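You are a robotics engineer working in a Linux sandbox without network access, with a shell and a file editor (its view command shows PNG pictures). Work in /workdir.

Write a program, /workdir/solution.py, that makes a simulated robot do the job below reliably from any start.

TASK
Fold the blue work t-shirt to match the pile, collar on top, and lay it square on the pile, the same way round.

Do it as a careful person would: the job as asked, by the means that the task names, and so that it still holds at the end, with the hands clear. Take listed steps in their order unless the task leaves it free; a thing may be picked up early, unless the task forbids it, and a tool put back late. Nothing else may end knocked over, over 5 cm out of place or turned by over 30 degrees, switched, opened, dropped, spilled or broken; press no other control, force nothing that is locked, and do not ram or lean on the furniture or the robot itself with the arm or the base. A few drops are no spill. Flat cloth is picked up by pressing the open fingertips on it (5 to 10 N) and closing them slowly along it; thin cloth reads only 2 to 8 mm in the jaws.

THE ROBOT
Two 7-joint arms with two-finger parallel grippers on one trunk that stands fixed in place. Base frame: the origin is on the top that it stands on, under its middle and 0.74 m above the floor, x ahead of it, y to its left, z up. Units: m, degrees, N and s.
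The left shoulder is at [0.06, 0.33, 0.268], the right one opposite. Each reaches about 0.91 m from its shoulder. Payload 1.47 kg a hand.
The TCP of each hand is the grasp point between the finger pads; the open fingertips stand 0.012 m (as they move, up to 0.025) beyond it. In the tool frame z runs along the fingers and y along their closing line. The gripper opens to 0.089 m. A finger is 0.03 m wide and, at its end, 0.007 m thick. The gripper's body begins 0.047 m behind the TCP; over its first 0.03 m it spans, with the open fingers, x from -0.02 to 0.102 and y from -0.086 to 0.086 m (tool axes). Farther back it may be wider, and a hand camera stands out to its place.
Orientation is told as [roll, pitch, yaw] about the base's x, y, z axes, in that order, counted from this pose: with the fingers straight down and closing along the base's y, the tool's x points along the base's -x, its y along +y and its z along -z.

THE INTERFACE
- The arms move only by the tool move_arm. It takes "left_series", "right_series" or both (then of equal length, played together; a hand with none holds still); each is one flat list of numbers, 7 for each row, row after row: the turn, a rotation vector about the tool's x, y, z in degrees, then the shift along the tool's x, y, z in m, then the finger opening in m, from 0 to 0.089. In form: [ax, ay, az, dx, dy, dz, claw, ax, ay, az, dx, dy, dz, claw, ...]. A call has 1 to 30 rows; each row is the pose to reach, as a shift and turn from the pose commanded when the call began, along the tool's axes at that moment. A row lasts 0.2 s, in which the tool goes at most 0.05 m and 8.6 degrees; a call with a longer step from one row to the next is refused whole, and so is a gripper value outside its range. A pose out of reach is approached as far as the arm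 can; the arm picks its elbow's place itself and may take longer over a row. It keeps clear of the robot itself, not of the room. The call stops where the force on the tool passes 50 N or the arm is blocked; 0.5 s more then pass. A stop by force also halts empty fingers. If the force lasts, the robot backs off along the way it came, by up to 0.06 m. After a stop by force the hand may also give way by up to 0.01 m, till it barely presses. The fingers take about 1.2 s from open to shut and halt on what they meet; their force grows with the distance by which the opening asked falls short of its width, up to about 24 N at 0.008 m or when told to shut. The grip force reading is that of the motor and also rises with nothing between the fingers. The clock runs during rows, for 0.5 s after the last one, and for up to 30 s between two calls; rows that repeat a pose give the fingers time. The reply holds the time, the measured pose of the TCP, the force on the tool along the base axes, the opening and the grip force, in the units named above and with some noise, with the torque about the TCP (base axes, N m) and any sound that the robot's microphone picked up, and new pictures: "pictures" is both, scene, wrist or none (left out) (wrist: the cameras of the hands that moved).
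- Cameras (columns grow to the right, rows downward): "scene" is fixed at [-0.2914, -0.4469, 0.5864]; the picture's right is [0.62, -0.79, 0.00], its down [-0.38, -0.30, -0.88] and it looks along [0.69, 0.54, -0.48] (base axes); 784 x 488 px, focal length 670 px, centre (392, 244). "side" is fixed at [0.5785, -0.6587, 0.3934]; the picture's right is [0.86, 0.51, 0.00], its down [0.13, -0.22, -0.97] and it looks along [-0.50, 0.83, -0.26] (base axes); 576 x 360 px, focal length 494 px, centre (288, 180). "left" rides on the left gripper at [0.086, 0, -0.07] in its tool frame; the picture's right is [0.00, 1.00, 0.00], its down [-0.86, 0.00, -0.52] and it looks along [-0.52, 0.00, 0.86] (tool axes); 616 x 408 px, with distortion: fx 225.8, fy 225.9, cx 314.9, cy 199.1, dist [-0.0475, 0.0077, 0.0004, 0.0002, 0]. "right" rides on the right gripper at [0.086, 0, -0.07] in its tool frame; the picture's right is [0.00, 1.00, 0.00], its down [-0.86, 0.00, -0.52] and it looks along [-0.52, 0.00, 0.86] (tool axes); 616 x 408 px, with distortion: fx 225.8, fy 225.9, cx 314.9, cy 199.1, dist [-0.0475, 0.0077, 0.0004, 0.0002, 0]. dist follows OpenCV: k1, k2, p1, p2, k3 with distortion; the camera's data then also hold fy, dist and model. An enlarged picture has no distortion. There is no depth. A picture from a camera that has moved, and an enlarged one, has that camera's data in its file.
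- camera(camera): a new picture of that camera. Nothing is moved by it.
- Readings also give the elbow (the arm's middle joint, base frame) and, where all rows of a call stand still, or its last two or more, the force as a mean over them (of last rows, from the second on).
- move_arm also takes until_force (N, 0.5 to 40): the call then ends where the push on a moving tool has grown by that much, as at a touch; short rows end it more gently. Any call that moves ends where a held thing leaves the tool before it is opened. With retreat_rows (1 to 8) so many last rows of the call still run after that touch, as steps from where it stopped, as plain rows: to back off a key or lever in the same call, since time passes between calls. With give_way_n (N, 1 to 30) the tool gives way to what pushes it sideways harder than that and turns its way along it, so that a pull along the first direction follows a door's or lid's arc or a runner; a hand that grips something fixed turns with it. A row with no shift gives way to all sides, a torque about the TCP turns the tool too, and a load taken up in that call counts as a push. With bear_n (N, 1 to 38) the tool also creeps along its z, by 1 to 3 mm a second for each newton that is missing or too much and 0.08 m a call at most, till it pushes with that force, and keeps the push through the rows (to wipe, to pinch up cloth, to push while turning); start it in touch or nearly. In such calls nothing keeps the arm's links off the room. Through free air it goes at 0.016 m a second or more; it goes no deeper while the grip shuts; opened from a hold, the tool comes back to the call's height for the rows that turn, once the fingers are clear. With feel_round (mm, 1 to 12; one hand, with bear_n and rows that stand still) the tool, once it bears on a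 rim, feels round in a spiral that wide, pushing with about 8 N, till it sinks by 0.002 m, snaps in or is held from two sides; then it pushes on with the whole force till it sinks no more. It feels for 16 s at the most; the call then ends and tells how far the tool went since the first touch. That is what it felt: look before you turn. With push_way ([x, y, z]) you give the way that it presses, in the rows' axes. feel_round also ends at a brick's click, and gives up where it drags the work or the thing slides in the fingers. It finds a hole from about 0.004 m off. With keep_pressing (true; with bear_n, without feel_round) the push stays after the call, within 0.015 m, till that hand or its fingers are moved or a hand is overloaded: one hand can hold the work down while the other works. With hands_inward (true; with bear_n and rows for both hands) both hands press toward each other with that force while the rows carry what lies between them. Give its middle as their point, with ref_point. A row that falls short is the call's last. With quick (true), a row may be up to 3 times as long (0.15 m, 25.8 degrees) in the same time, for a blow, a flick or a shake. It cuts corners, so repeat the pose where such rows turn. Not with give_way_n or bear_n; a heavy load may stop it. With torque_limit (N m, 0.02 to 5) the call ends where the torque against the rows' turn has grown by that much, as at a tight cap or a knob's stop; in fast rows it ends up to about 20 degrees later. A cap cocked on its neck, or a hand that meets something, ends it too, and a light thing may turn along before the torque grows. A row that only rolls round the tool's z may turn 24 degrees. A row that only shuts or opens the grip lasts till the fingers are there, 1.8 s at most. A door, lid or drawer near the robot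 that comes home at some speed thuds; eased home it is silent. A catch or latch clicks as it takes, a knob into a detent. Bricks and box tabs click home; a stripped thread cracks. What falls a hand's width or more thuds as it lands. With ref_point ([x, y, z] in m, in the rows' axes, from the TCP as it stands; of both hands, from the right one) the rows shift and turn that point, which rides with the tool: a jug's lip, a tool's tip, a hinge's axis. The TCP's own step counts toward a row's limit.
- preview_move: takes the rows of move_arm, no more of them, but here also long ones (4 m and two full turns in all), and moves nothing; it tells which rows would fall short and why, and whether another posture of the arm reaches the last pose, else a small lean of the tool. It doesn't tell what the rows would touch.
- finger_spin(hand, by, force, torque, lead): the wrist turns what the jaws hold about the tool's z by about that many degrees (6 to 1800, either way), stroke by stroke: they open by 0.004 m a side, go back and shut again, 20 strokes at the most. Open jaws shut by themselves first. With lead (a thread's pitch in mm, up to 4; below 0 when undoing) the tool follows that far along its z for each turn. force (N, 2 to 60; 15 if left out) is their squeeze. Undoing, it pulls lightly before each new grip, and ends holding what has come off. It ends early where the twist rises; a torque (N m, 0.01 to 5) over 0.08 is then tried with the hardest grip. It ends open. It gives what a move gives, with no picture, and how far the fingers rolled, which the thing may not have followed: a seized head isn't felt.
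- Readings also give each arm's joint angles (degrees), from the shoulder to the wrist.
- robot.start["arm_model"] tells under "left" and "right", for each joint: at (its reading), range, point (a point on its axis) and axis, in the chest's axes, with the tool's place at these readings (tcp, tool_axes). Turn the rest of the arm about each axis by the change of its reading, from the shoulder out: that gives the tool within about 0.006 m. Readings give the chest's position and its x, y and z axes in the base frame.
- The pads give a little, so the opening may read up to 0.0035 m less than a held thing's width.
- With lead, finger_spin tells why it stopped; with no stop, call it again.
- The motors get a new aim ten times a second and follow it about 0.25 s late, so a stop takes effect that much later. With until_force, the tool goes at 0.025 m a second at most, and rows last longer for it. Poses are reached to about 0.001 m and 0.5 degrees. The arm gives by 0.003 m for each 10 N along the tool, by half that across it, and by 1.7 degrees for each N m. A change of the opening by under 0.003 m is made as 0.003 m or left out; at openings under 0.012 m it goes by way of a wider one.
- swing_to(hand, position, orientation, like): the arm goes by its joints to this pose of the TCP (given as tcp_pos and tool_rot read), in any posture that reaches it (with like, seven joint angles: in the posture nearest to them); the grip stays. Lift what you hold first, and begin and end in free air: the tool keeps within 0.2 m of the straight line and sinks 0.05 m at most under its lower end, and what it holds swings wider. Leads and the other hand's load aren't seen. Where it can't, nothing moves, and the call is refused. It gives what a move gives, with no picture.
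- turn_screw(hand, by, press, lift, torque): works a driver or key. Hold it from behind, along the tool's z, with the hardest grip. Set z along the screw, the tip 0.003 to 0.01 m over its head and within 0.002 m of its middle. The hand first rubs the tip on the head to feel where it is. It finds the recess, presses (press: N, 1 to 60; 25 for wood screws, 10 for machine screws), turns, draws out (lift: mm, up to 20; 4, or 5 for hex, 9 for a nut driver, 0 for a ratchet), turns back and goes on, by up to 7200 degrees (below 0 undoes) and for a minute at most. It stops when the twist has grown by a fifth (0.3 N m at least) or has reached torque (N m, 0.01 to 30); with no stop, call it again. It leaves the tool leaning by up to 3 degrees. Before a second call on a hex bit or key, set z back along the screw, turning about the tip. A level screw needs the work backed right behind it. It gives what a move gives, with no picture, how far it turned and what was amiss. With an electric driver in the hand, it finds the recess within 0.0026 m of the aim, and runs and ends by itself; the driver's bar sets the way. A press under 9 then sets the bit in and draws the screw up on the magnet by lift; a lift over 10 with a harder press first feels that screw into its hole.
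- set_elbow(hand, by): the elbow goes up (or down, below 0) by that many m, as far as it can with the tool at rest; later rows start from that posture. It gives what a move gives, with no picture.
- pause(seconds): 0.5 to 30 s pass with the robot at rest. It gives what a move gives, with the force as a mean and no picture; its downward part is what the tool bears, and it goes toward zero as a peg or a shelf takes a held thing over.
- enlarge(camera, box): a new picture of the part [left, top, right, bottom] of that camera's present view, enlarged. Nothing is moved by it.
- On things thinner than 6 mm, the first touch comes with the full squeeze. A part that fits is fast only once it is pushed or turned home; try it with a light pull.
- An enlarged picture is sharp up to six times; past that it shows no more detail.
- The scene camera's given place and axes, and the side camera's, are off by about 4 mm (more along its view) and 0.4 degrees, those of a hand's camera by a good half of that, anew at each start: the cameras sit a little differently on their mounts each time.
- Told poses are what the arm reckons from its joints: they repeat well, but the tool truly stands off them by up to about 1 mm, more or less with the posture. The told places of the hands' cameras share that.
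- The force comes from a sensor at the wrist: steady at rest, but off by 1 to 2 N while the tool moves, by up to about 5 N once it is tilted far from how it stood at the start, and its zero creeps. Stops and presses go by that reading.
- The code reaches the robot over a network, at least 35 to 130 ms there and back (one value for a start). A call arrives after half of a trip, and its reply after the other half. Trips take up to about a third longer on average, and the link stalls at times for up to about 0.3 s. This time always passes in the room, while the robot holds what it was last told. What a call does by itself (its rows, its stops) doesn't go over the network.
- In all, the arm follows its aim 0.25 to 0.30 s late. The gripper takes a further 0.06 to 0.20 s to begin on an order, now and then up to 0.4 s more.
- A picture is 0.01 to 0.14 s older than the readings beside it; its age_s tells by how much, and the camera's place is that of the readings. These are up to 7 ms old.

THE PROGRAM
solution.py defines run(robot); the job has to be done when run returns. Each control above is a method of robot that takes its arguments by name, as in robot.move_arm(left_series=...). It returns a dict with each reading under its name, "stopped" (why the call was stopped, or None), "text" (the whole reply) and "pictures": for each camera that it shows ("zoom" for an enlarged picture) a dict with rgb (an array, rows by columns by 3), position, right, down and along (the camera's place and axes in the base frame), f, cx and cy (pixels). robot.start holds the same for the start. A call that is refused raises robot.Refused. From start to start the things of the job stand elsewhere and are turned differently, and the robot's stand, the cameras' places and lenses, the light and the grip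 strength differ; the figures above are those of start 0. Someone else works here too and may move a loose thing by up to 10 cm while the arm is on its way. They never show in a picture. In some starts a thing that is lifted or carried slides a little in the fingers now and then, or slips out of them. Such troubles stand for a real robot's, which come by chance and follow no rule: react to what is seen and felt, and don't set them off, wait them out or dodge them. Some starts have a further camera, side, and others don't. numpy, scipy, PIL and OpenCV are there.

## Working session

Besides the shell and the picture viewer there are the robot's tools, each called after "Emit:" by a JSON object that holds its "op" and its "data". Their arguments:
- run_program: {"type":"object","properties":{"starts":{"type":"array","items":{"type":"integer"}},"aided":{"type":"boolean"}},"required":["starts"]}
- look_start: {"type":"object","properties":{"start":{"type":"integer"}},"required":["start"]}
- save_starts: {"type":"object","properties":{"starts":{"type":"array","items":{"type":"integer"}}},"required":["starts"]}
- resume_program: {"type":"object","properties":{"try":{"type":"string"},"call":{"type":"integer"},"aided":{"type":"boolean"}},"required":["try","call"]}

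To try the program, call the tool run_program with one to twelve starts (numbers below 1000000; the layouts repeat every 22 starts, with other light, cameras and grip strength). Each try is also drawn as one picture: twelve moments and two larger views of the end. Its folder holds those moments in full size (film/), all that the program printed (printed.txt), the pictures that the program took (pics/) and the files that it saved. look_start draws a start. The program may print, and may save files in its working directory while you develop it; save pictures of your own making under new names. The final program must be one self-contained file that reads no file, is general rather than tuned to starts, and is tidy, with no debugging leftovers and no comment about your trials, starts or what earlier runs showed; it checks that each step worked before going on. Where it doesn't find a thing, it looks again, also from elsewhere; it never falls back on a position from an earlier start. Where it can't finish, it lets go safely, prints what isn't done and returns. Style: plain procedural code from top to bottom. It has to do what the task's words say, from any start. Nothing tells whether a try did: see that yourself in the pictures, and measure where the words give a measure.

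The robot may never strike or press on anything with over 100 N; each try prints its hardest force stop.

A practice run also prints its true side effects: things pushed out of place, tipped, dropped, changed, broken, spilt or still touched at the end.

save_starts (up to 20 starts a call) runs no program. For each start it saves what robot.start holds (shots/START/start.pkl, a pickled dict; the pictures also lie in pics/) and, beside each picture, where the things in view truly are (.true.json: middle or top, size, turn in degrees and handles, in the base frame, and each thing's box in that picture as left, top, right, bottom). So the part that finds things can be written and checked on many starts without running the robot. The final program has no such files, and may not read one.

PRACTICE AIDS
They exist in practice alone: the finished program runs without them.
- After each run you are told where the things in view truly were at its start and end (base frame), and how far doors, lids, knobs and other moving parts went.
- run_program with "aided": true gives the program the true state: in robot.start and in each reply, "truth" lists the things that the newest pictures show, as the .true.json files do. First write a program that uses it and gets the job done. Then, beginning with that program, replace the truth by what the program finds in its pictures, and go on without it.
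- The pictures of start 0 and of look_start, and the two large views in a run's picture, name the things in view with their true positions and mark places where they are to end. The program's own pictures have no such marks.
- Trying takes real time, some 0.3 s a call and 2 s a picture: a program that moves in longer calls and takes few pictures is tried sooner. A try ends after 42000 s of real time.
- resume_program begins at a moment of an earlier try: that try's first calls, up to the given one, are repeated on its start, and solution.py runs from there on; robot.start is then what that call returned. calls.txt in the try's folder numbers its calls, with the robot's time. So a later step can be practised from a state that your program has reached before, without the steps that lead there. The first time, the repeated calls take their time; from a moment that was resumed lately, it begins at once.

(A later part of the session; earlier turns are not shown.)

```bash
cd /workdir && cat src/a_head.py src/b_plan.py
```

```text
"""Fold the t-shirt like those on the pile and lay it on top of them.

The shirt is handled four times, each time with both hands:
1. It is hung from its sleeves and laid down so that the hem lies open.
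2. It is hung from the hem and laid down front up, with the shoulders flat.
3. It is hung from one side fold and laid down over the other: a strip as wide as the pile.
4. The strip is hung from its middle, which halves it, and is laid on the pile, collar first.

Places are in the base frame, in m and degrees. Pairs are in the order left hand, right hand.
"""
import itertools
import re

import cv2
import numpy as np
from scipy import ndimage, sparse
from scipy.linalg import block_diag
from scipy.spatial.transform import Rotation, Slerp

HANDS = ("left", "right")
WIDE_OPEN = 0.089
FINGERTIP = 0.0246

SHIRT_LENGTH = 0.685
SHIRT_WIDTH = 0.48
FOLDED = np.array([0.35, 0.275])
LETTERING_BEHIND = 0.072
PILE_HEIGHT = 0.06
TABLE = np.array([1.2, 0.7])

# Maps of the workplace, as seen from above, have a value for each of these places.
CELL = 0.002
GRID = np.stack(np.meshgrid(np.arange(-0.5, 1.1, CELL), np.arange(-1.0, 1.0, CELL), indexing="ij"), -1)

# What the program knows: the robot, its last reply, its arms, the table and the pile.
KNOWN = {}
RANDOM = np.random.default_rng(0)


class Setback(Exception):
    """A step did not work. A second argument names the step to go back to."""


# ---------------------------------------------------------------- plane geometry

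def heading(angle):
    return np.stack([np.cos(np.radians(angle)), np.sin(np.radians(angle))], -1)


def bearing(vector):
    return np.degrees(np.arctan2(vector[..., 1], vector[..., 0]))


def wrapped(angle):
    return (angle + 180) % 360 - 180


def from_frame(frame, points):
    """Table places of points given as (ahead, leftward) in a frame (x, y, angle)."""
    frame, points = np.asarray(frame, float), np.asarray(points, float)
    return (frame[..., :2] + points[..., :1] * heading(frame[..., 2])
            + points[..., 1:2] * heading(frame[..., 2] + 90))


def to_frame(frame, points):
    return (np.asarray(points)[..., :2] - frame[:2]) @ heading(frame[2] + np.array([0, 90])).T


def moved(frame, point, turn=0.0):
    return np.array([*from_frame(frame, point), frame[2] + turn])


def mirrored(points):
    return np.array([(ahead, sign * aside) for ahead, aside in points for sign in (1, -1)])


def outside(frame, size, points):
    """How far points lie outside a rectangle about a frame; below zero inside it."""
    over = np.abs(to_frame(frame, points)) - size / 2
    return np.linalg.norm(np.maximum(over, 0), axis=-1) + np.minimum(over.max(-1), 0)


def looked_up(values, points):
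    """The values of a map at some points."""
    cells = (points[..., :2] - GRID[0, 0]) / CELL
    return ndimage.map_coordinates(values, np.moveaxis(cells, -1, 0), order=1, mode="nearest")


# ---------------------------------------------------------------- planning for the arms

# The robot as balls. Those of the left arm: the joint they ride on, their place from it
# with all joints at zero, and their radius. The right arm is its mirror image.
ARM_BALLS = np.array([
    [0, .005, .012, 0, .057], [1, 0, -.07, 0, .064], [1, .005, -.07, .1, .064], [1, 0, 0, .11, .053],
    [1, 0, 0, .19, .05], [2, .047, -.028, 0, .055], [3, 0, .072, -.005, .056], [3, -.071, .062, .076, .057],
    [3, -.08, 0, .08, .055], [3, -.075, 0, .15, .051], [4, 0, .01, -.13, .042], [4, 0, .053, -.07, .036],
    [4, 0, .048, 0, .047], [5, 0, -.013, 0, .047], [5, -.076, 0, -.005, .045], [5, -.076, 0, .06, .045],
    [6, 0, 0, .035, .05], [6, 0, .052, .09, .03], [6, 0, -.052, .09, .03], [6, -.05, 0, .03, .015],
    [6, -.088, 0, .075, .022], [6, .045, 0, .045, .027], [6, 0, 0, .14, .02]])
RIDES_ON, RADII = ARM_BALLS[:, 0].astype(int), ARM_BALLS[:, 4]
STAND_BALLS = np.array([[.06, y, z, .062] for y in (.33, -.33) for z in (.03, .1, .17)]
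                       + [[0, 0, .04, .055], [.05, 0, .1, .04], [-.05, 0, .1, .055]]
                       + [[.018 - .24 * z, 0, z, .027] for z in np.arange(.16, .85, .05)]
                       + [[-.18, y, .85, .05] for y in (.045, -.045)])
MARGIN = 0.018

# How firmly an aim holds a hand to its place, to level fingertips, to its twist, to its lean
# and to its distance from the other hand.
EXACT = (300, 60, 60, 60, 0)
PASSING = (300, 0, 0, 30, 0)
PINCHING = (500, 60, 30, 4, 0)
HALVING = (500, 60, 30, 10, 0)
PLUCKING = (300, 60, 1.5, 3, 0)
LAYING = (200, 3, 6, 1, 500)
ARCHING = (200, 3, 5, 2.2, 500)
CARRYING = (50, 1, 3.5, 0.7, 500)
LEAVING = (30, 1, 2, 0.7, 0)


def aim(tip, facing, firmness, lean=0.0):
    """A hand's aim: its fingertips' place, the bearing of its camera side and its lean that way."""
    return np.array([*tip, facing, lean, *firmness], float)


def aimed_axes(aims):
    turns = np.stack([aims[..., 3], -aims[..., 4]], -1).reshape(-1, 2)
    axes = Rotation.from_euler("ZY", turns, degrees=True).as_matrix() * [1, -1, -1]
    return axes.reshape(aims.shape[:-1] + (3, 3))


def arm_chain(side, angles):
    """Joint places, the links' turns, fingertip and tool axes of one arm for rows of joint angles."""
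    model = KNOWN["arms"][side]
    turn, shift = np.tile(np.eye(3), (len(angles), 1, 1)), KNOWN["chest"]
    places, turns = [], []
    for axis, point, change in zip(model["axis"], model["point"], (angles - model["at"]).T):
        places.append(turn @ point + shift)
        turn = turn @ Rotation.from_rotvec(np.outer(change, axis), degrees=True).as_matrix()
        turns.append(turn)
        shift = places[-1] - turn @ point
    tool = turn @ model["tool_axes"].T
    return np.stack(places, 1), np.stack(turns, 1), turn @ model["tcp"] + shift + FINGERTIP * tool[:, :, 2], tool


def held_point(tip, tool):
    """Held cloth hangs from a place a little behind the tips of leaning fingers, toward their upper edge."""
    return tip + np.concatenate([-0.014 * tool[..., :2, 2], 0.005 * tool[..., 2:, 0] ** 2], -1)


def overlap(balls, radii, others, other_radii):
    """How deep each ball lies in the others."""
    squares = ((balls ** 2).sum(-1)[..., None] + (others ** 2).sum(-1)[..., None, :]
               - 2 * balls @ np.swapaxes(others, -1, -2))
    depths = np.maximum(radii[:, None] + other_radii - np.sqrt(np.abs(squares)), 0)
    return np.sqrt(np.einsum("...i,...i", depths, depths))


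def faults(postures, aims, caution):
    """All that is amiss with each posture of both arms: missed aims, joint limits and lack of room.

    The caution tells how many times the usual margin is kept.
    """
    wanted, margin = aimed_axes(aims), caution * MARGIN
    terms, both, tips = [], [], []
    for side in (0, 1):
        angles, firmness = postures[:, side], aims[:, side, 5:]
        places, turns, tip, tool = arm_chain(side, angles)
        tip, askew = held_point(tip, tool), tool - wanted[:, side]
        terms += [firmness[:, :1] * (tip - aims[:, side, :3]), firmness[:, 1:2] * askew[:, 2:, 1],
                  firmness[:, 2:3] * askew[:, :2, 1], firmness[:, 3:4] * askew[:, :, 2]]
        low, high = KNOWN["arms"][side]["range"].T + min(caution, 1) * np.array([[8, 8, 8, 38, 8, 8, 8], [-8] * 7])
        terms += [0.5 * (angles - np.clip(angles, low, high)), 0.004 * min(caution, 1) * angles[:, [2, 4]]]
        balls = places[:, RIDES_ON] + np.einsum("nbij,bj->nbi", turns[:, RIDES_ON], KNOWN["arms"][side]["balls"])
        off_pile = np.hypot(np.maximum(outside(KNOWN["pile"], FOLDED + 0.03, balls), 0),
                            np.maximum(balls[..., 2] - PILE_HEIGHT, 0))
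        terms += [100 * np.maximum(RADII + 0.8 * margin - np.minimum(balls[..., 2], off_pile), 0),
                  170 * np.maximum(RADII[4:] + margin - looked_up(KNOWN["space"], balls[:, 4:]), 0),
                  130 * overlap(balls[:, 4:], RADII[4:] + 1.4 * margin, STAND_BALLS[:, :3], STAND_BALLS[:, 3]),
                  150 * overlap(balls[:, 11:], RADII[11:] + min(margin, MARGIN), balls[:, :5], RADII[:5])]
        both.append(balls)
        tips.append(tip)
    stretch = np.linalg.norm(tips[0] - tips[1], axis=1) - np.linalg.norm(aims[:, 0, :3] - aims[:, 1, :3], axis=1)
    padded = RADII + margin * np.where(RIDES_ON < 6, 0.8, 0.5)
    return np.concatenate(terms + [(aims[:, :, 9].min(1) * stretch)[:, None], 130 * overlap(both[0], padded, both[1], padded)], 1)


def effects(side, angles):
    """How each joint of an arm shifts the fingertip and turns the tool, for rows of joint angles."""
    places, turns, tip, _ = arm_chain(side, angles)
    axes = np.einsum("nkij,kj->nki", turns, KNOWN["arms"][side]["axis"])
    return np.concatenate([np.cross(axes, tip[:, None] - places), axes], 2)


def step_weights(postures, stiffness):
    """The cost of the steps between postures, as a quadratic form.

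    Rows move an arm by the least change of its joints, so a step that swings the elbow about a
    resting tool cannot be had and weighs heavily.
    """
    count = len(postures) - 1
    blocks = np.zeros((count, 2, 7, count, 2, 7))
    for side in (0, 1):
        for step, idle in enumerate(np.linalg.svd(effects(side, halved(postures)[1::2, side]))[0][:, :, 6]):
            blocks[step, side, :, step, side] = stiffness[0] * np.eye(7) + stiffness[1] * np.outer(idle, idle)
    steps = np.kron(np.diff(np.eye(count + 1), axis=0), np.eye(14))
    return steps.T @ blocks.reshape(14 * count, -1) @ steps


def halved(run):
    """A run of aims or postures with a further one in the middle of each step."""
    return np.insert(run, range(1, len(run)), (run[1:] + run[:-1]) / 2, 0)


def solve(aims, postures, rounds=25, movable=True, stiffness=(4e-4, 0.06), caution=1):
    """Improve a run of postures toward a run of aims by damped least squares; gives cost and postures.

    Halfway between two postures only the room counts.
    """
    def cost_of(run):
        return (faults(halved(run), aims, caution) ** 2).sum() + run.ravel() @ weights @ run.ravel()

    count, damping = len(aims), 0.03
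    aims = np.insert(aims, range(1, count), 0, 0)
    halving = sparse.kron(halved(np.eye(count)), sparse.eye(14), "csr")
    free = np.repeat(np.broadcast_to(movable, (count, 2)), 7)
    nudges = 0.01 * np.eye(15)[:, 1:].reshape(15, 2, 7)
    for _ in range(rounds):
        weights = step_weights(postures, stiffness)
        nudged = (halved(postures)[:, None] + nudges).reshape(-1, 2, 7)
        terms = faults(nudged, np.repeat(aims, 15, 0), caution).reshape(len(aims), 15, -1)
        slopes = (terms[:, 1:] - terms[:, :1]) / 0.01
        gradient = halving.T @ (slopes @ terms[:, 0, :, None]).ravel() + weights @ postures.ravel()
        curvature = halving.T @ block_diag(*(slopes @ slopes.transpose(0, 2, 1))) @ halving + weights
        curvature = curvature[np.ix_(free, free)]
        cost = cost_of(postures)
        while damping < 1e3:
            better = postures.copy()
            better.ravel()[free] -= np.linalg.solve(curvature + damping * np.eye(free.sum()), gradient[free])
            if cost_of(better) < cost:
                postures, damping = better, damping / 3
                break
            damping *= 5
        else:
            break
    return cost_of(postures), postures


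def first_guess(aims):
    """Postures near the aims, with each elbow straight above its arm."""
    bends = np.array(list(itertools.product(range(-100, 100, 8), range(36, 174, 8), range(-10, 170, 8))))
    samples = np.zeros((len(bends), 7))
    samples[:, [1, 3, 5]] = bends
    postures = np.zeros((len(aims), 2, 7))
    for side in (0, 1):
        places, _, tip, tool = arm_chain(side, samples)
        way = aims[:, side, :2] - places[0, 0, :2]
        misses = np.hypot(tip[:, 0] - places[0, 0, 0] - np.linalg.norm(way, axis=1)[:, None], tip[:, 2] - aims[:, side, 2:3])
        misses += np.maximum(0.15 - np.hypot(places[:, 4, 0] - places[0, 0, 0], np.maximum(places[:, 4, 2] - 0.3, 0)), 0)
        postures[:, side] = samples[np.argmin(12 * misses + np.abs(tool[:, 0, 2] - 0.15) + tool[:, 2, 2], 1)]
        sense = KNOWN["arms"][side]["axis"][0, 2]
        postures[:, side, 0] = sense * bearing(way)
        postures[:, side, 6] = np.clip(sense * np.unwrap(wrapped(bearing(way) - aims[:, side, 3]), period=360), -165, 165)
    return postures


def tracked(aims, posture):
    """Postures for a run of aims, each found from the one before, and the first from a posture near it."""
    run = [solve(aims[[0, 0]], np.array([posture] * 2), 6)[1][0]]
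    for step in zip(aims, aims[1:]):
        run.append(solve(np.array(step), np.array([run[-1]] * 2), 4, [[False], [True]])[1][1])
    return np.array(run)


def as_followed(run):
    """The postures, four to a step, that the arms take when rows lead the hands through the poses of a run."""
    marks = np.arange(len(run))
    rows = halved(halved(marks * 1.0))
    taken = np.repeat(run[:1], len(rows), 0)
    for side in (0, 1):
        _, _, tips, tools = arm_chain(side, run[:, side])
        tips, tools = halved(halved(tips)), Slerp(marks, Rotation.from_matrix(tools))(rows).as_matrix()
        angles = run[:1, side]
        for row in range(1, len(rows)):
            _, _, tip, tool = arm_chain(side, angles)
            step = np.r_[tips[row] - tip[0], Rotation.from_matrix(tools[row] @ tool[0].T).as_rotvec()]
            effect = effects(side, angles)[0]
            angles = angles + np.degrees(effect @ np.linalg.solve(effect.T @ effect + 1e-4 * np.eye(6), step))
            taken[row, side] = angles
    return taken


def crowding(postures, caution):
    """The worst lack of room in any of some postures."""
    return (faults(postures, np.zeros((len(postures), 2, 10)), caution) ** 2).sum(1).max()
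```

```bash
cd /workdir && cat src/c_move.py src/e_route.py
```

```text
# ---------------------------------------------------------------- moving

def call(control, **arguments):
    """Use a control of the robot and keep its readings."""
    reply = getattr(KNOWN["robot"], control)(**arguments)
    if "left_tcp_pos" in reply:
        KNOWN["reply"] = reply
    return reply


def readings(name):
    return np.array([KNOWN["reply"][f"{hand}_{name}"] for hand in HANDS], float)


def pose_now(side):
    """The TCP and the tool's axes as last read."""
    return (readings("tcp_pos")[side],
            Rotation.from_euler("xyz", readings("tool_rot")[side], degrees=True).as_matrix() * [-1, 1, -1])


def tips_now():
    return np.array([place + FINGERTIP * axes[:, 2] for place, axes in map(pose_now, (0, 1))])


def tips_of(postures):
    return np.stack([arm_chain(side, postures[:, side])[2] for side in (0, 1)], 1)


def rows_through(postures, pace, turn):
    """The series that lead the hands through the poses of a run of postures, in rows of that size at most."""
    shifts, turns = [], []
    for side in (0, 1):
        place, axes = pose_now(side)
        _, _, tips, tools = arm_chain(side, postures[:, side])
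        shifts.append(np.r_[[np.zeros(3)], (tips - FINGERTIP * tools[:, :, 2] - place) @ axes])
        turns.append(Rotation.from_matrix(np.r_[[np.eye(3)], axes.T @ tools]))
    sizes = [np.linalg.norm(np.diff(shift, axis=0), axis=1) / pace for shift in shifts]
    sizes += [np.degrees((each[:-1].inv() * each[1:]).magnitude()) / turn for each in turns]
    marks = np.r_[0, np.cumsum(np.max(sizes, 0) // 1 + 1)]
    rows = np.arange(1, marks[-1] + 1)
    return {f"{hand}_series": np.column_stack(
        [Slerp(marks, each)(rows).as_rotvec(degrees=True), *[np.interp(rows, marks, axis) for axis in shift.T],
         np.full(len(rows), KNOWN["jaws"])]).ravel().tolist() for hand, shift, each in zip(HANDS, shifts, turns)}


def follow(postures, pace=0.04):
    """Move the hands through a run of postures, in as few calls as will do."""
    while len(postures):
        for count in range(len(postures), 0, -1):
            series = rows_through(postures[:count], pace, 8.2)
            if all(len(rows) <= 30 * 7 for rows in series.values()):
                break
        stopped = call("move_arm", **series)["stopped"]
        if stopped and "held thing" in stopped and KNOWN["plan"] is None:
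            continue
        if stopped:
            raise Setback(f"a move was stopped: {stopped}")
        if np.linalg.norm(tips_of(postures)[count - 1] - tips_now(), axis=1).max() > 0.025:
            raise Setback("a move fell short")
        postures = postures[count:]


def shortfall(postures):
    """By how much the robot says it would miss the poses of a run of postures."""
    text = call("preview_move", **rows_through(postures, np.inf, np.inf))["text"]
    return max(map(float, re.findall(r"short by (\d+\.?\d*) m", text)), default=0.0)


def set_jaws(openings, **options):
    """Run the jaws through some openings while the hands stand still."""
    rows = [number for opening in openings for number in (0, 0, 0, 0, 0, 0, float(opening))]
    KNOWN["jaws"] = float(openings[-1])
    call("move_arm", left_series=rows, right_series=rows, **options)


def swing(posture):
    """Swing the arms, one after the other, to a posture in free air."""
    for side in (1, 0):
        if np.abs(readings("joint angles") - posture)[side].max() < 4:
            continue
        _, _, tip, tool = arm_chain(side, posture[None, side])
        turn = Rotation.from_matrix(tool[0] * [-1, 1, -1]).as_euler("xyz", degrees=True)
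        stopped = call("swing_to", hand=HANDS[side], position=(tip[0] - FINGERTIP * tool[0, :, 2]).tolist(),
                       orientation=turn.tolist(), like=posture[side].tolist())["stopped"]
        if stopped:
            raise Setback(f"a swing was stopped: {stopped}")


def rest_aims(lean=5.0, outward=0.0):
    """Aims high over the table, from where the hands' cameras overlook it."""
    return np.array([aim((0.365 + 0.003 * lean, 0.24 * sign, 0.525), outward * sign, EXACT, lean) for sign in (1, -1)])


def posture_for(aims):
    aims = np.array([aims, aims])
    return solve(aims, first_guess(aims))[1][0]


def way_up(posture, steps=8):
    """A run of postures by which rows lead from a posture to the resting places, however the hands face there."""
    aims = np.zeros((steps + 1, 2, 10))
    aims[-1] = [aim(each[:3], 0, PASSING) for each in rest_aims()]
    straight = np.linspace(posture, posture_for(rest_aims()), steps + 1)
    straight[..., 6] = posture[:, 6]
    return solve(aims, straight, 30, np.arange(steps + 1)[:, None] > 0, (2e-3, 1.0), 2)[1]


def withdraw():
    """Take both hands, open, to their resting places, unless they are there."""
    KNOWN["jaws"] = WIDE_OPEN
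    if np.linalg.norm(readings("tcp_pos") - rest_aims()[:, :3], axis=1).max() > 0.1:
        follow(way_up(readings("joint angles"))[1:])


def set_out(posture):
    """Go to a posture by way of the resting places, where elbows and wrists are swung to suit it."""
    withdraw()
    run = way_up(posture)[::-1]
    swing(run[0])
    follow(run[1:])


def hand_pictures(sides=(0, 1)):
    return [call("camera", camera=HANDS[side])["pictures"][HANDS[side]] for side in sides]


def pinch(opening):
    """Press the open fingertips on the cloth and shut them slowly along it."""
    closing = np.linspace(opening, 0, int(opening / 0.014) + 2)
    set_jaws([opening, opening, *closing], bear_n=9.0)


def check_grip(least):
    for hand, width in zip(HANDS, readings("gripper_width")):
        if width < least:
            raise Setback(f"the {hand} hand does not hold the cloth")


# ---------------------------------------------------------------- routes for two hands with the shirt

HOVER = 0.13

# The side folds run this far from the shirt's middle. The strip is narrower than the pile, as it spreads on the way there.
FOLD_ASIDE = 0.129
# A side fold is held this far from the shoulder's edge and from the hem, with about this span between the hands.
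SHOULDER_INSET, HEM_INSET, SPAN = 0.024, 0.055, 0.57
# The strip is held this far from its middle. Held wider, its sides swing out; held closer, its collar buckles.
CREASE_ASIDE = 0.063

# The ways that lay the hem open, as (ahead, height, widest spread), by where the shirt is held.
FROM_SLEEVES = [(-0.035, 0.56, 0.65), (0.085, 0.43, 0.63), (0.185, 0.32, 0.61), (0.21, 0.21, 0.56), (0.175, 0.08, 0.5)]
FROM_SHOULDERS = [(-0.045, 0.62, 0.56), (0.0, 0.5, 0.56), (0.19, 0.3, 0.53), (0.24, 0.2, 0.52), (0.24, 0.08, 0.5)]


def free_room(places, overhang):
    """How far places lie from the pile, the robot's feet and a line that far beyond the table's edges."""
    room = np.minimum(overhang - outside(KNOWN["table"], TABLE, places), outside(KNOWN["pile"], FOLDED - 0.03, places) - 0.01)
    for x, y, _, radius in STAND_BALLS[STAND_BALLS[:, 2] < 0.15]:
        room = np.minimum(room, np.linalg.norm(places - (x, y), axis=-1) - radius + 0.01)
    return room


def places_for(outline, stations, ahead, count, overhang=0.0):
    """Good frames, pointing roughly to the bearing ahead, for laying cloth down; each with a cost.

    The outline of the cloth is given for the frame's left half, the stations of the hands as pairs.
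    """
    spots, step, half = GRID[::3, ::3], 3 * CELL, 80
    room = np.float32(free_room(spots, overhang))
    inside = room > 0
    found = []
    for off in range(-60, 61, 5):
        corners = np.int32(np.round(from_frame((0, 0, ahead + off), mirrored(outline)) / step + half))
        shape = cv2.fillConvexPoly(np.zeros((2 * half + 1,) * 2, np.uint8), cv2.convexHull(corners), 1).T
        gaps = cv2.erode(room, shape)[inside]
        frames = np.c_[spots[inside], np.full(len(gaps), ahead + off)]
        hands = left_first(from_frame(frames[:, None, None], np.reshape(stations, (-1, 2, 2))))
        reach, to_other = (np.linalg.norm(hands - KNOWN["shoulders"][::order], axis=-1) for order in (1, -1))
        strain = ((0.21 / np.minimum(reach, to_other)) ** 4 + (reach / 0.62) ** 8
                  + (np.maximum(0.05 - outside(KNOWN["pile"], FOLDED, hands), 0) / 0.02) ** 2
                  + (np.maximum(0.09 - looked_up(KNOWN["space"], hands), 0) / 0.03) ** 2)
        costs = (np.maximum(0.04 - gaps, 0) / 0.017) ** 3 + strain.sum((1, 2)) + (off / 35) ** 2
        found.append((costs.min(), off, frames[costs.argmin()]))
    chosen = []
    for cost, _, frame in sorted(found):
        if all(abs(frame[2] - other[2]) >= 20 and cost < least + 8 for least, other in chosen):
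            chosen.append((cost, frame))
    return chosen[:count]


def hands_at(frame, ahead, spread):
    """Places for the two hands, side by side across a frame."""
    return left_first(from_frame(frame, mirrored([(ahead, spread / 2)])))


def left_first(points):
    return np.take_along_axis(points, np.argsort(-points[..., 1:], -2), -2)


def tip_rise(lean):
    """How far the middle of a leaning fingertip stands above its lower edge."""
    return 0.017 * np.sin(np.radians(np.abs(lean)))


def stop(points, height, grips, firmness):
    """Aims for both hands. A grip is a facing, counted from the line from the right hand to the left, and a lean."""
    line = bearing(points[0] - points[1])
    return np.array([aim((*point, height + tip_rise(lean)), line + turn, firmness, lean)
                     for point, (turn, lean) in zip(points, grips)])


def upright_grips(*facings):
    return itertools.product([(facing, 0) for facing in facings], repeat=2)


def part_way(first, last, share):
    """Two hands' places on the way between two pairs of places; they turn so that the arms don't cross."""
    lines = np.array([first[0] - first[1], last[0] - last[1]])
    shares = np.array([1 - share, share])
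    line = heading(90 + shares @ wrapped(bearing(lines) - 90)) * (shares @ np.linalg.norm(lines, axis=1))
    return shares @ [first.mean(0), last.mean(0)] + np.outer([0.5, -0.5], line)


def route(price, points, grips, pinching, lift, frame, slack, lay, hem, berths=(0.22, 0.22)):
    """The aims for the legs of one handling: down to two points, up through (share of the way, height)
    to a slack spread, apart, along a frame through (ahead, height, widest spread), and away.

    The hem then lies toward the given bearing. On the way up each shoulder is given a berth by its
    own hand and by the other.
    """
    laid = [(hands_at(frame, ahead, spread), height) for ahead, height, spread in [(*lay[0][:2], slack), *lay]]
    lifted = [(part_way(points, laid[0][0], share), height) for share, height in lift]
    for (pair, height), side in itertools.product(lifted, (0, 1)):
        ways = np.linspace(pair[side], pair[1 - side], 9) - KNOWN["shoulders"][side]
        lacks = np.linspace(*berths, 9) / np.linalg.norm(ways, axis=1) - 1
        pair += ways[lacks.argmax()] * max(lacks.max(), 0) * min(height / 0.3, 1)
    legs = {"hover": [stop(points, HOVER, grips, LEAVING)],
            "down": [stop(points, height, grips, pinching) for height in (0.06, 0.008)],
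            "lift": [stop(*each, grips, CARRYING) for each in lifted] + [stop(*laid[0], grips, LAYING)],
            "apart": [stop(*laid[1], grips, LAYING)],
            "lay": [stop(*each, grips, LAYING) for each in laid[2:]],
            "away": [stop(laid[-1][0], laid[-1][1] + 0.1, grips, LEAVING)]}
    return {"price": price, "hem": wrapped(hem), "aims": legs}


def solved(route, guess, rounds):
    """A route made into a plan, with a cost and with postures for each leg, improved from a guess at them."""
    cost, run = solve(np.concatenate(list(route["aims"].values())), guess, rounds)
    legs = np.split(run, np.cumsum([len(aims) for aims in route["aims"].values()]))
    taken = as_followed(run)
    clash, drift = crowding(taken, 0), np.abs(taken[::4] - run).max()
    cost += route["price"] + crowding(taken, 1) / 3 + 5 * clash + max(drift - 5, 0) / 2
    return dict(route, **dict(zip(route["aims"], legs)), run=run, cost=cost, clash=clash)


def ranked(routes, tries, keep=4):
    """The best plans for some routes, each of which has a price; the best first.

    Each further try takes the best plan for one of the better routes and begins it with one arm held differently.
    While the best plan is poor, up to four times as many tries are made.
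    """
    def distinct(plans):
        kept = []
        for plan in sorted(plans, key=lambda plan: plan["cost"]):
            if all(np.abs(plan["run"] - other["run"]).max() > 30 for other in kept):
                kept.append(plan)
        return kept

    plans = distinct(solved(each, first_guess(np.concatenate(list(each["aims"].values()))), 8) for each in routes)
    for number in range(1, 4 * tries + 1):
        leaders = [plan for rank, plan in enumerate(plans) if all(plan["aims"] is not other["aims"] for other in plans[:rank])]
        plan = leaders[(RANDOM.geometric(0.3) - 1) % len(leaders)]
        aims, side = np.concatenate(list(plan["aims"].values())), RANDOM.integers(2)
        posture = plan["run"][0].copy()
        posture[side] = first_guess(aims[:1])[0, side] + RANDOM.normal(0, [25, 10, 40, 5, 30, 15, 30])
        plans = distinct(plans + [solved(plan, tracked(aims, posture), 8)])
        if number % tries == 0:
            plans = distinct(plans + [solved(plan, plan["run"], 40) for plan in plans[:keep]])
            if plans[0]["cost"] < plans[0]["price"] + 50:
                break
    return plans[:keep]


def sleeve_routes(ends, ahead, lay):
    """Routes for laying the hem open along that way, with the collar roughly toward the bearing ahead."""
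    _, height, spread = lay[0]
    lift = [(0.12, 0.13), (0.35, 0.27), (0.6, 0.4), (0.85, height - 0.06)]
    outline = [(-0.075, 0.24), (0.14, 0.29), (0.2, 0.26), (0.305, 0.1)]
    stations = mirrored([(-0.04, 0.3), (0, 0.215), (0.17, 0.3), (0.21, 0.25)])
    slack = min(np.linalg.norm(ends[0] - ends[1]), spread - 0.1)
    return [route(price, left_first(ends), grips, PLUCKING, lift, frame, slack, lay, frame[2] + 180)
            for price, frame in places_for(outline, stations, ahead, 2)
            for grips in upright_grips(0, -90, 180)]


def hem_routes(corners, ahead):
    """Routes for laying the shirt flat, with a pleat to shorten it and the hem roughly toward the bearing ahead."""
    lift = [(0.05, 0.14), (0.2, 0.30), (0.45, 0.46), (0.72, 0.61)]
    lay = [(-0.01, 0.695, 0.44)] + [(ahead, height, 0.423) for ahead, height in [
        (0.1, 0.555), (0.195, 0.44), (0.24, 0.39), (0.088, 0.235), (0.215, 0.13), (0.298, 0.048), (0.321, 0.014)]]
    outline = [(-0.01, 0.07), (0.075, 0.2), (0.14, 0.28), (0.23, 0.3), (0.375, 0.24)]
    stations = mirrored([(0.02, 0.215), (0.1, 0.215), (0.32, 0.215)])
    slack = min(np.linalg.norm(corners[0] - corners[1]), 0.39)
    return [route(price, left_first(corners), grips, PLUCKING, lift, frame, slack, lay, frame[2])
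            for price, frame in places_for(outline, stations, ahead, 3, 0.01)
            for grips in upright_grips(ahead + 135, ahead + 45)]


def strip_routes(fold_lines, doubts):
    """Routes for the side folds from the ends (shoulder, hem) of the left and the right fold line.

    Each line comes with a doubt whether its shoulder lies flat.
    """
    lift = [(0.05, 0.13), (0.25, 0.27), (0.5, 0.38), (0.75, 0.46)]
    lay = [(ahead, height, SPAN + 0.02) for ahead, height in [(0.09, 0.507), (-0.032, 0.372), (-0.118, 0.312), (-0.139, 0.253),
                                                              (-0.012, 0.141), (0.048, 0.076), (0.106, 0.018)]]
    outline = [(-SPAN / 2 - 0.035, 0.13), (SPAN / 2 + 0.015, 0.13), (SPAN / 2 + 0.045, 0.07)]
    stations = [((SPAN / 2, aside), (-SPAN / 2, aside)) for aside in (-FOLD_ASIDE, 0, FOLD_ASIDE)] + [mirrored([(-0.03, 0.13)])]
    strips = sorted((price + onward_cost(moved(strip, (-0.04, 0))), tuple(strip))
                    for collar in (90, -90) for price, strip in places_for(outline, stations, collar, 3, 0.03))
    return [dict(route(price + 60 * doubt ** 3, line if strip[2] > 0 else line[::-1], grips, PINCHING, lift,
                       moved(strip, (0, 0), turn), SPAN - 0.04, lay, strip[2] + 180), doubt=doubt)
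            for price, strip in strips[:3] for turn, line, doubt in zip((90, -90), fold_lines, doubts)
            for grips in upright_grips(0, 180)]


def crease_grips(far, beyond, push):
    """Ways to hold the strip: the grips at the pinch and the leans over the pile.

    A hand that leans outward more than it did at the pinch pushes its side of the strip in. So a hand that must lean,
    for its reach or to leave room for the other, does so from the start, and the other rights itself on the way.
    The push is the lean that the far hand is to gain all the same.
    """
    lean = np.interp(beyond, (-0.1, 0.03), (25, 45))
    manners = [((lean - push, lean), (10, 0))] + [((0, -5), (20, 28))] * int(beyond < -0.1)
    for manner, senses in itertools.product(manners, itertools.product((1, -1), repeat=2)):
        first, last = np.roll(manner, far, 0).T * senses
        if last.min() > -30:
            yield [(180 * (side != (senses[side] > 0)), first[side]) for side in (0, 1)], last


def pile_routes(crease, ease=0.0):
    """Routes onto the pile from the frame in the middle of the strip's crease.

    The collar is let down beyond the pile, as far as the arms allow, and is drawn smooth over the pile's edge.
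    The hands twist the strip into one arch for that. Where the pile's middle is beyond the reach of the far hand,
    it holds the strip nearer to the edge, and lower, which swings the collar away from it.
    With more ease, up to 1, less is asked of the arms.
    """
    pile, far = KNOWN["pile"], 1 - pile_side()
    (ahead, aside), (near_ahead, near_aside) = to_frame(pile, KNOWN["shoulders"][[far, 1 - far]])
    beyond = abs(aside) - np.sqrt(max(0.89 ** 2 - (abs(ahead) + 0.16) ** 2, 0))
    wider, short = np.clip(beyond - CREASE_ASIDE, 0, 0.022), np.clip(beyond - CREASE_ASIDE - 0.022, 0, 0.02) * (ahead < 0)
    holds = np.sign(aside) * np.roll([CREASE_ASIDE + wider, -CREASE_ASIDE], far)
    touch = np.clip(ahead + np.sqrt(max(0.905 ** 2 - (abs(aside - holds[far]) - short) ** 2, 0)), 0.155, 0.215 - 0.05 * ease)
    if near_ahead > 0:
        touch = min(touch, max(near_ahead + (0.095 if abs(near_aside) > FOLDED[1] / 2 else -0.12), 0.155))
    lift = [(0, 0.2), (0.08, 0.37), (0.28, 0.425), (0.48, 0.425), (0.67, 0.425), (0.84, 0.425)]
    lay = [(along, PILE_HEIGHT + height, np.ptp(holds) + 0.01) for along, height in
           [(0.006 - touch, 0.355), (-touch, 0.33), (0.028 - touch, 0.27), (0.02 - touch / 2, 0.21), (0.025, 0.15),
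            (0.08, 0.1), (0.11, 0.06), (0.132, 0.04), (0.15, 0.025)]]
    shift, dip = short * heading(pile[2] + 90 * np.sign(aside)), (short + wider) / 4
    landing = [(*shift, -dip if side == far else dip, 22 * (1 - ease) * np.sign(holds[side])) for side in (0, 1)]
    routes = []
    for grips, leans in crease_grips(far, beyond, max(500 * wider * (ahead > 0), 25 * ease)):
        routes.append(route(0, from_frame(crease, np.c_[[0, 0], holds]), grips, HALVING, lift,
                            moved(pile, (0, holds.mean()), 180), np.ptp(holds) - 0.01, lay, pile[2] + 180, (0.26, 0.16)))
        legs = routes[-1]["aims"]
        for aims in legs["lift"][-1:] + legs["apart"] + legs["lay"]:
            aims[:, 2] += tip_rise(leans) - tip_rise(aims[:, 4])
            aims[:, :4] += np.multiply(landing, np.interp(aims[:, 2].min() - PILE_HEIGHT, (0.1, 0.27), (0, 1)))
            aims[:, 4], aims[:, 5:] = leans, ARCHING
    return routes


def pile_side():
    """The arm that stands nearer to the pile."""
    return np.linalg.norm(KNOWN["shoulders"] - KNOWN["pile"][:2], axis=1).argmin()


def onward_cost(crease):
    """How hard it would be to bring a strip with that crease over the pile."""
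    routes = [dict(each, aims={leg: each["aims"][leg] for leg in ("hover", "down", "lift")}) for each in pile_routes(crease)]
    return ranked(routes, 8, 2)[0]["cost"]
```

```bash
cd /workdir && cat src/f_steps.py
```

```text
# ---------------------------------------------------------------- looking round

# The lean and the outward turn of the resting hands for one look after another.
LOOKS = ((5, 0), (30, 0), (20, 45))


def overview(look):
    withdraw()
    swing(posture_for(rest_aims(*look)))
    return hand_pictures()


def look_for_shirt(height):
    """Pictures from above the table and the cells that the shirt covers. A step tried anew takes a further look."""
    pictures = []
    for look in LOOKS:
        pictures += overview(look)
        cloth = find_shirt(pictures, height)
        if cloth is not None and (look != LOOKS[0] or not KNOWN["retries"]):
            return pictures, cloth
    raise Setback("the shirt is not to be seen on the table", survey)


def view_of_pile():
    """A picture from straight above the pile."""
    side, aims = pile_side(), rest_aims()
    way = KNOWN["pile"][:2] - KNOWN["shoulders"][side]
    reach = max(np.linalg.norm(way) - 0.06, 0.315)
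    aims[side] = aim((*KNOWN["shoulders"][side] + reach * heading(bearing(way)), 0.49), bearing(way), EXACT, min(90 * reach - 22, 18))
    set_out(posture_for(aims))
    return hand_pictures([side])


def measure_pile():
    """Take the pile's place and turn anew, from the print on its top shirt."""
    pictures = view_of_pile()
    KNOWN["space"] = np.maximum(KNOWN["space"], find_space(pictures))
    inner = depth_in(ndimage.binary_fill_holes(blue_map(pictures, GRID, PILE_HEIGHT) > BLUE)) > 0.03
    for _ in range(3):
        lettering = find_print(pictures, inner & (outside(KNOWN["pile"], FOLDED, GRID) < -0.015), PILE_HEIGHT)
        if lettering is None:
            raise Setback("the pile is not where it was")
        KNOWN["pile"] = moved(lettering, (LETTERING_BEHIND, 0))


# ---------------------------------------------------------------- the parts of a handling

def approach(plans, cloth):
    """Hover over the cloth for the best plan that the robot finds in reach; gives that plan."""
    for plan in plans:
        if plan["clash"] < 3:
            set_out(plan["run"][0])
            if shortfall(plan["run"][1:]) < 0.003:
                break
    else:
        raise Setback("the arms do not reach")
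    for side, picture in enumerate(hand_pictures()):
        near = np.linalg.norm(GRID - plan["aims"]["down"][-1][side, :2], axis=-1) < 0.08
        near &= outside(KNOWN["pile"], FOLDED, GRID) > 0.025
        tint = blueness(picture, GRID[near], 0.008)
        if np.where(cloth[near], tint < WOOD, tint > BLUE).sum() > 0.25 * np.isfinite(tint).sum():
            raise Setback("the shirt has been moved")
    return plan


def take(plan, opening, least):
    """Pinch the cloth and lift it; the jaws must read that width at least, which tells how many layers they have."""
    KNOWN.update(jaws=opening, plan=plan)
    follow(plan["down"], 0.02)
    pinch(opening)
    check_grip(least)
    for postures in plan["lift"][:1], plan["lift"][1:]:
        follow(postures)
        check_grip(0.0015)


def draw_taut(plan):
    """Part the hands till the cloth pulls, and fit the rest of the plan to that spread."""
    slack, wide = (np.subtract(*plan["aims"][leg][-1][:, :3]) for leg in ("lift", "apart"))
    across, reserve = wide / np.linalg.norm(wide), np.linalg.norm(wide - slack)
    rows = np.zeros((2, 16, 7))
    for side, sign in enumerate((0.5, -0.5)):
        rows[side, :, 3:6] = np.linspace(0, sign * reserve * across @ pose_now(side)[1], 17)[1:]
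    call("move_arm", left_series=rows[0].ravel().tolist(), right_series=rows[1].ravel().tolist(), until_force=3)
    check_grip(0.001)
    left, right = (held_point(place + FINGERTIP * axes[:, 2], axes) for place, axes in map(pose_now, (0, 1)))
    spread = (left - right) @ across - reserve / 7
    aims = np.concatenate([plan["aims"][leg] for leg in ("apart", "apart", "lay", "away")])
    excess = np.maximum((aims[:, 0, :3] - aims[:, 1, :3]) @ across - spread, 0)
    aims[:, :, :3] -= excess[:, None, None] * [across / 2, -across / 2]
    guess = np.concatenate([[readings("joint angles")] * 2, plan["lay"], plan["away"]])
    run = solve(aims, guess, 15, np.arange(len(aims))[:, None] > 0)[1]
    plan.update(lay=run[2:-1], away=run[-1:])


def allow_for_roll(plan):
    """Fingers that point the way they go wind some cloth round their tips, so they must go less far."""
    aims, way = np.array(plan["aims"]["lay"]), heading(plan["hem"])
    for side in (0, 1):
        fingers = arm_chain(side, plan["lay"][:, side])[3][:, :2, 2]
        aims[:, side, :2] -= 0.03 * np.outer(np.maximum(fingers @ way, 0), way)
    plan["aims"]["lay"] = aims


def lay_down(plan, pace=0.04):
    follow(plan["lay"][:3], pace)
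    follow(plan["lay"][3:], pace)
    check_grip(0.001)
    set_jaws([0.035])
    KNOWN.update(plan=None, hem=plan["hem"])
    follow(plan["away"])


def stand_back():
    """Take the cloth back to where it was pinched and let go of it."""
    plan, KNOWN["plan"] = KNOWN["plan"], None
    if plan is None:
        return
    run = np.concatenate([plan["lift"], plan["lay"]])
    if tips_now()[:, 2].min() > 0.04:
        reached = np.linalg.norm(tips_of(run) - tips_now(), axis=-1).sum(1).argmin()
        for posture in *run[:reached][::-1], plan["down"].mean(0):
            follow(posture[None])
    set_jaws([0.035])
    follow(plan["hover"])


# ---------------------------------------------------------------- the steps

def survey():
    """Find the table and the pile."""
    swing(posture_for(rest_aims()))
    pictures = hand_pictures()
    for look in LOOKS[1:]:
        pictures += overview(look)
        table, contrast = find_table(pictures)
        pile, filled = find_pile(pictures)
        if contrast > 0.1 and filled > 0.82:
            break
    else:
        raise Setback("the table or the pile is not to be seen")
    KNOWN.update(table=table, pile=pile)
    KNOWN["space"] = find_space(pictures)
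    measure_pile()


def open_hem():
    """Hang the shirt from its sleeves and lay it down with its hem open."""
    _, cloth = look_for_shirt(0.012)
    free = cloth & (free_room(GRID, 0.1) > 0.04)
    if KNOWN["hem"] is None:
        ends, collar, lay = far_ends(free), KNOWN["pile"][2], FROM_SLEEVES
    else:
        ends, collar, lay = corners_toward(free, KNOWN["hem"] + 180), KNOWN["hem"] + 180, FROM_SHOULDERS
    routes = sleeve_routes(just_inside(free, ends), 0 if abs(wrapped(collar)) < 90 else 180, lay)
    plan = approach(ranked(routes, 30), cloth)
    take(plan, 0.045, 0.0015)
    draw_taut(plan)
    lay_down(plan)


def lay_flat():
    """Hang the shirt from its hem and lay it down flat."""
    _, cloth = look_for_shirt(0.004)
    corners = corners_toward(cloth, KNOWN["hem"])
    if not 0.2 < np.linalg.norm(corners[0] - corners[1]) < SHIRT_WIDTH + 0.04:
        raise Setback("the hem's corners are not to be seen", open_hem)
    hem = wrapped(bearing(corners[0] - corners[1]) - 90)
    points = corners - (0.04 + 0.006 * min(KNOWN["retries"], 2)) * heading(hem + np.array([45, -45]))
    plan = approach(ranked(hem_routes(points, 0 if abs(hem) < 90 else 180), 15), cloth)
    take(plan, 0.05, 0.0025)
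    draw_taut(plan)
    lay_down(plan)


def fold_line(pictures, cloth, waist, sign):
    """The ends of the left (1) or the right (-1) side fold, and the doubt whether that shoulder lies flat: not above 1."""
    neck, misfit = find_shoulder(cloth, waist[2], sign)
    shoulder = edge_along(cloth, from_frame(neck, (-0.1, 0.94 * sign * FOLD_ASIDE)), neck[2]) - SHOULDER_INSET * heading(neck[2])
    hem = edge_along(cloth, from_frame(waist, (0, sign * FOLD_ASIDE)), waist[2] + 180) + HEM_INSET * heading(waist[2])
    return np.array([shoulder, hem]), max(misfit / 0.004, creases(pictures, cloth, shoulder) / 0.016)


def fold_sides():
    """Fold both sides of the shirt under it."""
    pictures, cloth = look_for_shirt(0.004)
    corners = corners_toward(cloth, KNOWN["hem"])
    collar = bearing(corners[0] - corners[1]) + 90
    sides = np.array([edge_along(cloth, corners.mean(0) + HEM_INSET * heading(collar), collar + turn) for turn in (90, -90)])
    if abs(np.linalg.norm(sides[0] - sides[1]) - SHIRT_WIDTH) > 0.06:
        raise Setback("the hem does not lie open", open_hem)
    lines, doubts = zip(*[fold_line(pictures, cloth, (*sides.mean(0), collar), sign) for sign in (1, -1)])
    plans = ranked(strip_routes(lines, doubts), 30)
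    if plans[0]["doubt"] > 1 + 0.3 * KNOWN["retries"] or plans[0]["clash"] > 1:
        raise Setback("no shoulder lies flat and in reach", open_hem)
    plan = approach(plans, cloth)
    take(plan, 0.06, 0.0025)
    draw_taut(plan)
    lay_down(plan)


def lay_on_pile():
    """Halve the shirt and lay it on the pile."""
    if KNOWN["retries"]:
        withdraw()
        survey()
    else:
        measure_pile()
    pictures, cloth = look_for_shirt(0.008)
    lettering = find_print(pictures, depth_in(cloth) > 0.02, 0.012)
    if lettering is None:
        raise Setback("the print is not on top")
    sides = np.array([[edge_along(cloth, from_frame(lettering, (ahead, 0)), lettering[2] + turn) for turn in (90, -90)]
                      for ahead in np.linspace(-0.3, 0.14, 16)])
    widths = np.linalg.norm(sides[:, 0] - sides[:, 1], axis=1)
    even = np.abs(widths - np.median(widths)) < 0.025
    if even.mean() < 0.4 or abs(np.median(widths) - 2 * FOLD_ASIDE) > 0.05:
        raise Setback("the sides are not folded evenly")
    slope, aside = np.polyfit(*to_frame(lettering, sides[even].mean(1)).T, 1)
    crease = moved(moved(lettering, (0, aside), np.degrees(slope)), (-0.108, 0))
    plan = approach((plan for ease in (0, 0.5, 1) for plan in ranked(pile_routes(crease, ease), 60)), cloth)
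    take(plan, 0.07, 0.0025)
    allow_for_roll(plan)
    draw_taut(plan)
    lay_down(plan, 0.02)


def flaw_on_pile():
    """What is amiss with the shirt on the pile, if anything."""
    pile, pictures = KNOWN["pile"], view_of_pile()
    withdraw()
    lettering = find_print(pictures, outside(pile, FOLDED, GRID) < -0.02, PILE_HEIGHT + 0.03)
    if lettering is None:
        return "its print is not on top"
    patches = ndimage.label(ndimage.binary_opening(blue_map(pictures, GRID, PILE_HEIGHT + 0.01) > BLUE, iterations=2))[0]
    stack = GRID[patches == np.median(patches[outside(pile, FOLDED, GRID) < 0])]
    overhang = outside(pile, FOLDED + 0.01, stack).max()
    shift = np.abs(to_frame(pile, from_frame(lettering, (LETTERING_BEHIND, 0)))).max()
    turn = abs(wrapped(lettering[2] - pile[2]))
    if overhang > 0.025 or shift > 0.03 or turn > 10:
        return f"it hangs over by {overhang:.3f} m, and its print is {shift:.3f} m and {turn:.0f} degrees off"
    return None


def check_pile():
    """Check that the folded shirt lies square on the pile."""
    flaw = flaw_on_pile()
    if flaw:
        print(f"Not done: the shirt does not lie square on the pile; {flaw}.")


def begin(robot):
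    chest = np.array(robot.start["chest position"])
    arms = [{name: np.array(value, float) for name, value in robot.start["arm_model"][hand].items()} for hand in HANDS]
    KNOWN.update(robot=robot, reply=robot.start, chest=chest, arms=arms, jaws=WIDE_OPEN, plan=None, hem=None,
                 shoulders=np.array([(chest + arm["point"][0])[:2] for arm in arms]),
                 space=np.ones(GRID.shape[:2]), pile=np.array([9.0, 9.0, 0.0]))
    for side, mirror in enumerate((1, -1)):
        upright = arm_chain(side, np.zeros((1, 7)))[1][0, RIDES_ON]
        arms[side]["balls"] = np.einsum("bji,bj->bi", upright, ARM_BALLS[:, 1:4] * [1, mirror, 1])


def give_up():
    """Put down what the hands hold, stand clear and say so."""
    try:
        stand_back()
        withdraw()
    except (Setback, KNOWN["robot"].Refused):
        set_jaws([0.035])
    print("Not done: the shirt is not folded and on the pile.")


def run(robot):
    begin(robot)
    steps = [survey, open_hem, lay_flat, fold_sides, lay_on_pile, check_pile]
    done, setbacks = 0, []
    while done < len(steps):
        try:
            stand_back()
            KNOWN["retries"] = setbacks.count(done)
            steps[done]()
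            done += 1
        except (Setback, robot.Refused) as setback:
            print(f"Setback in {steps[done].__name__}: {setback.args[0]}")
            setbacks.append(done)
            if setbacks.count(done) == 3 or len(setbacks) == 7:
                return give_up()
            done = min([done] + [steps.index(step) for step in setback.args[1:] if step in steps])
```

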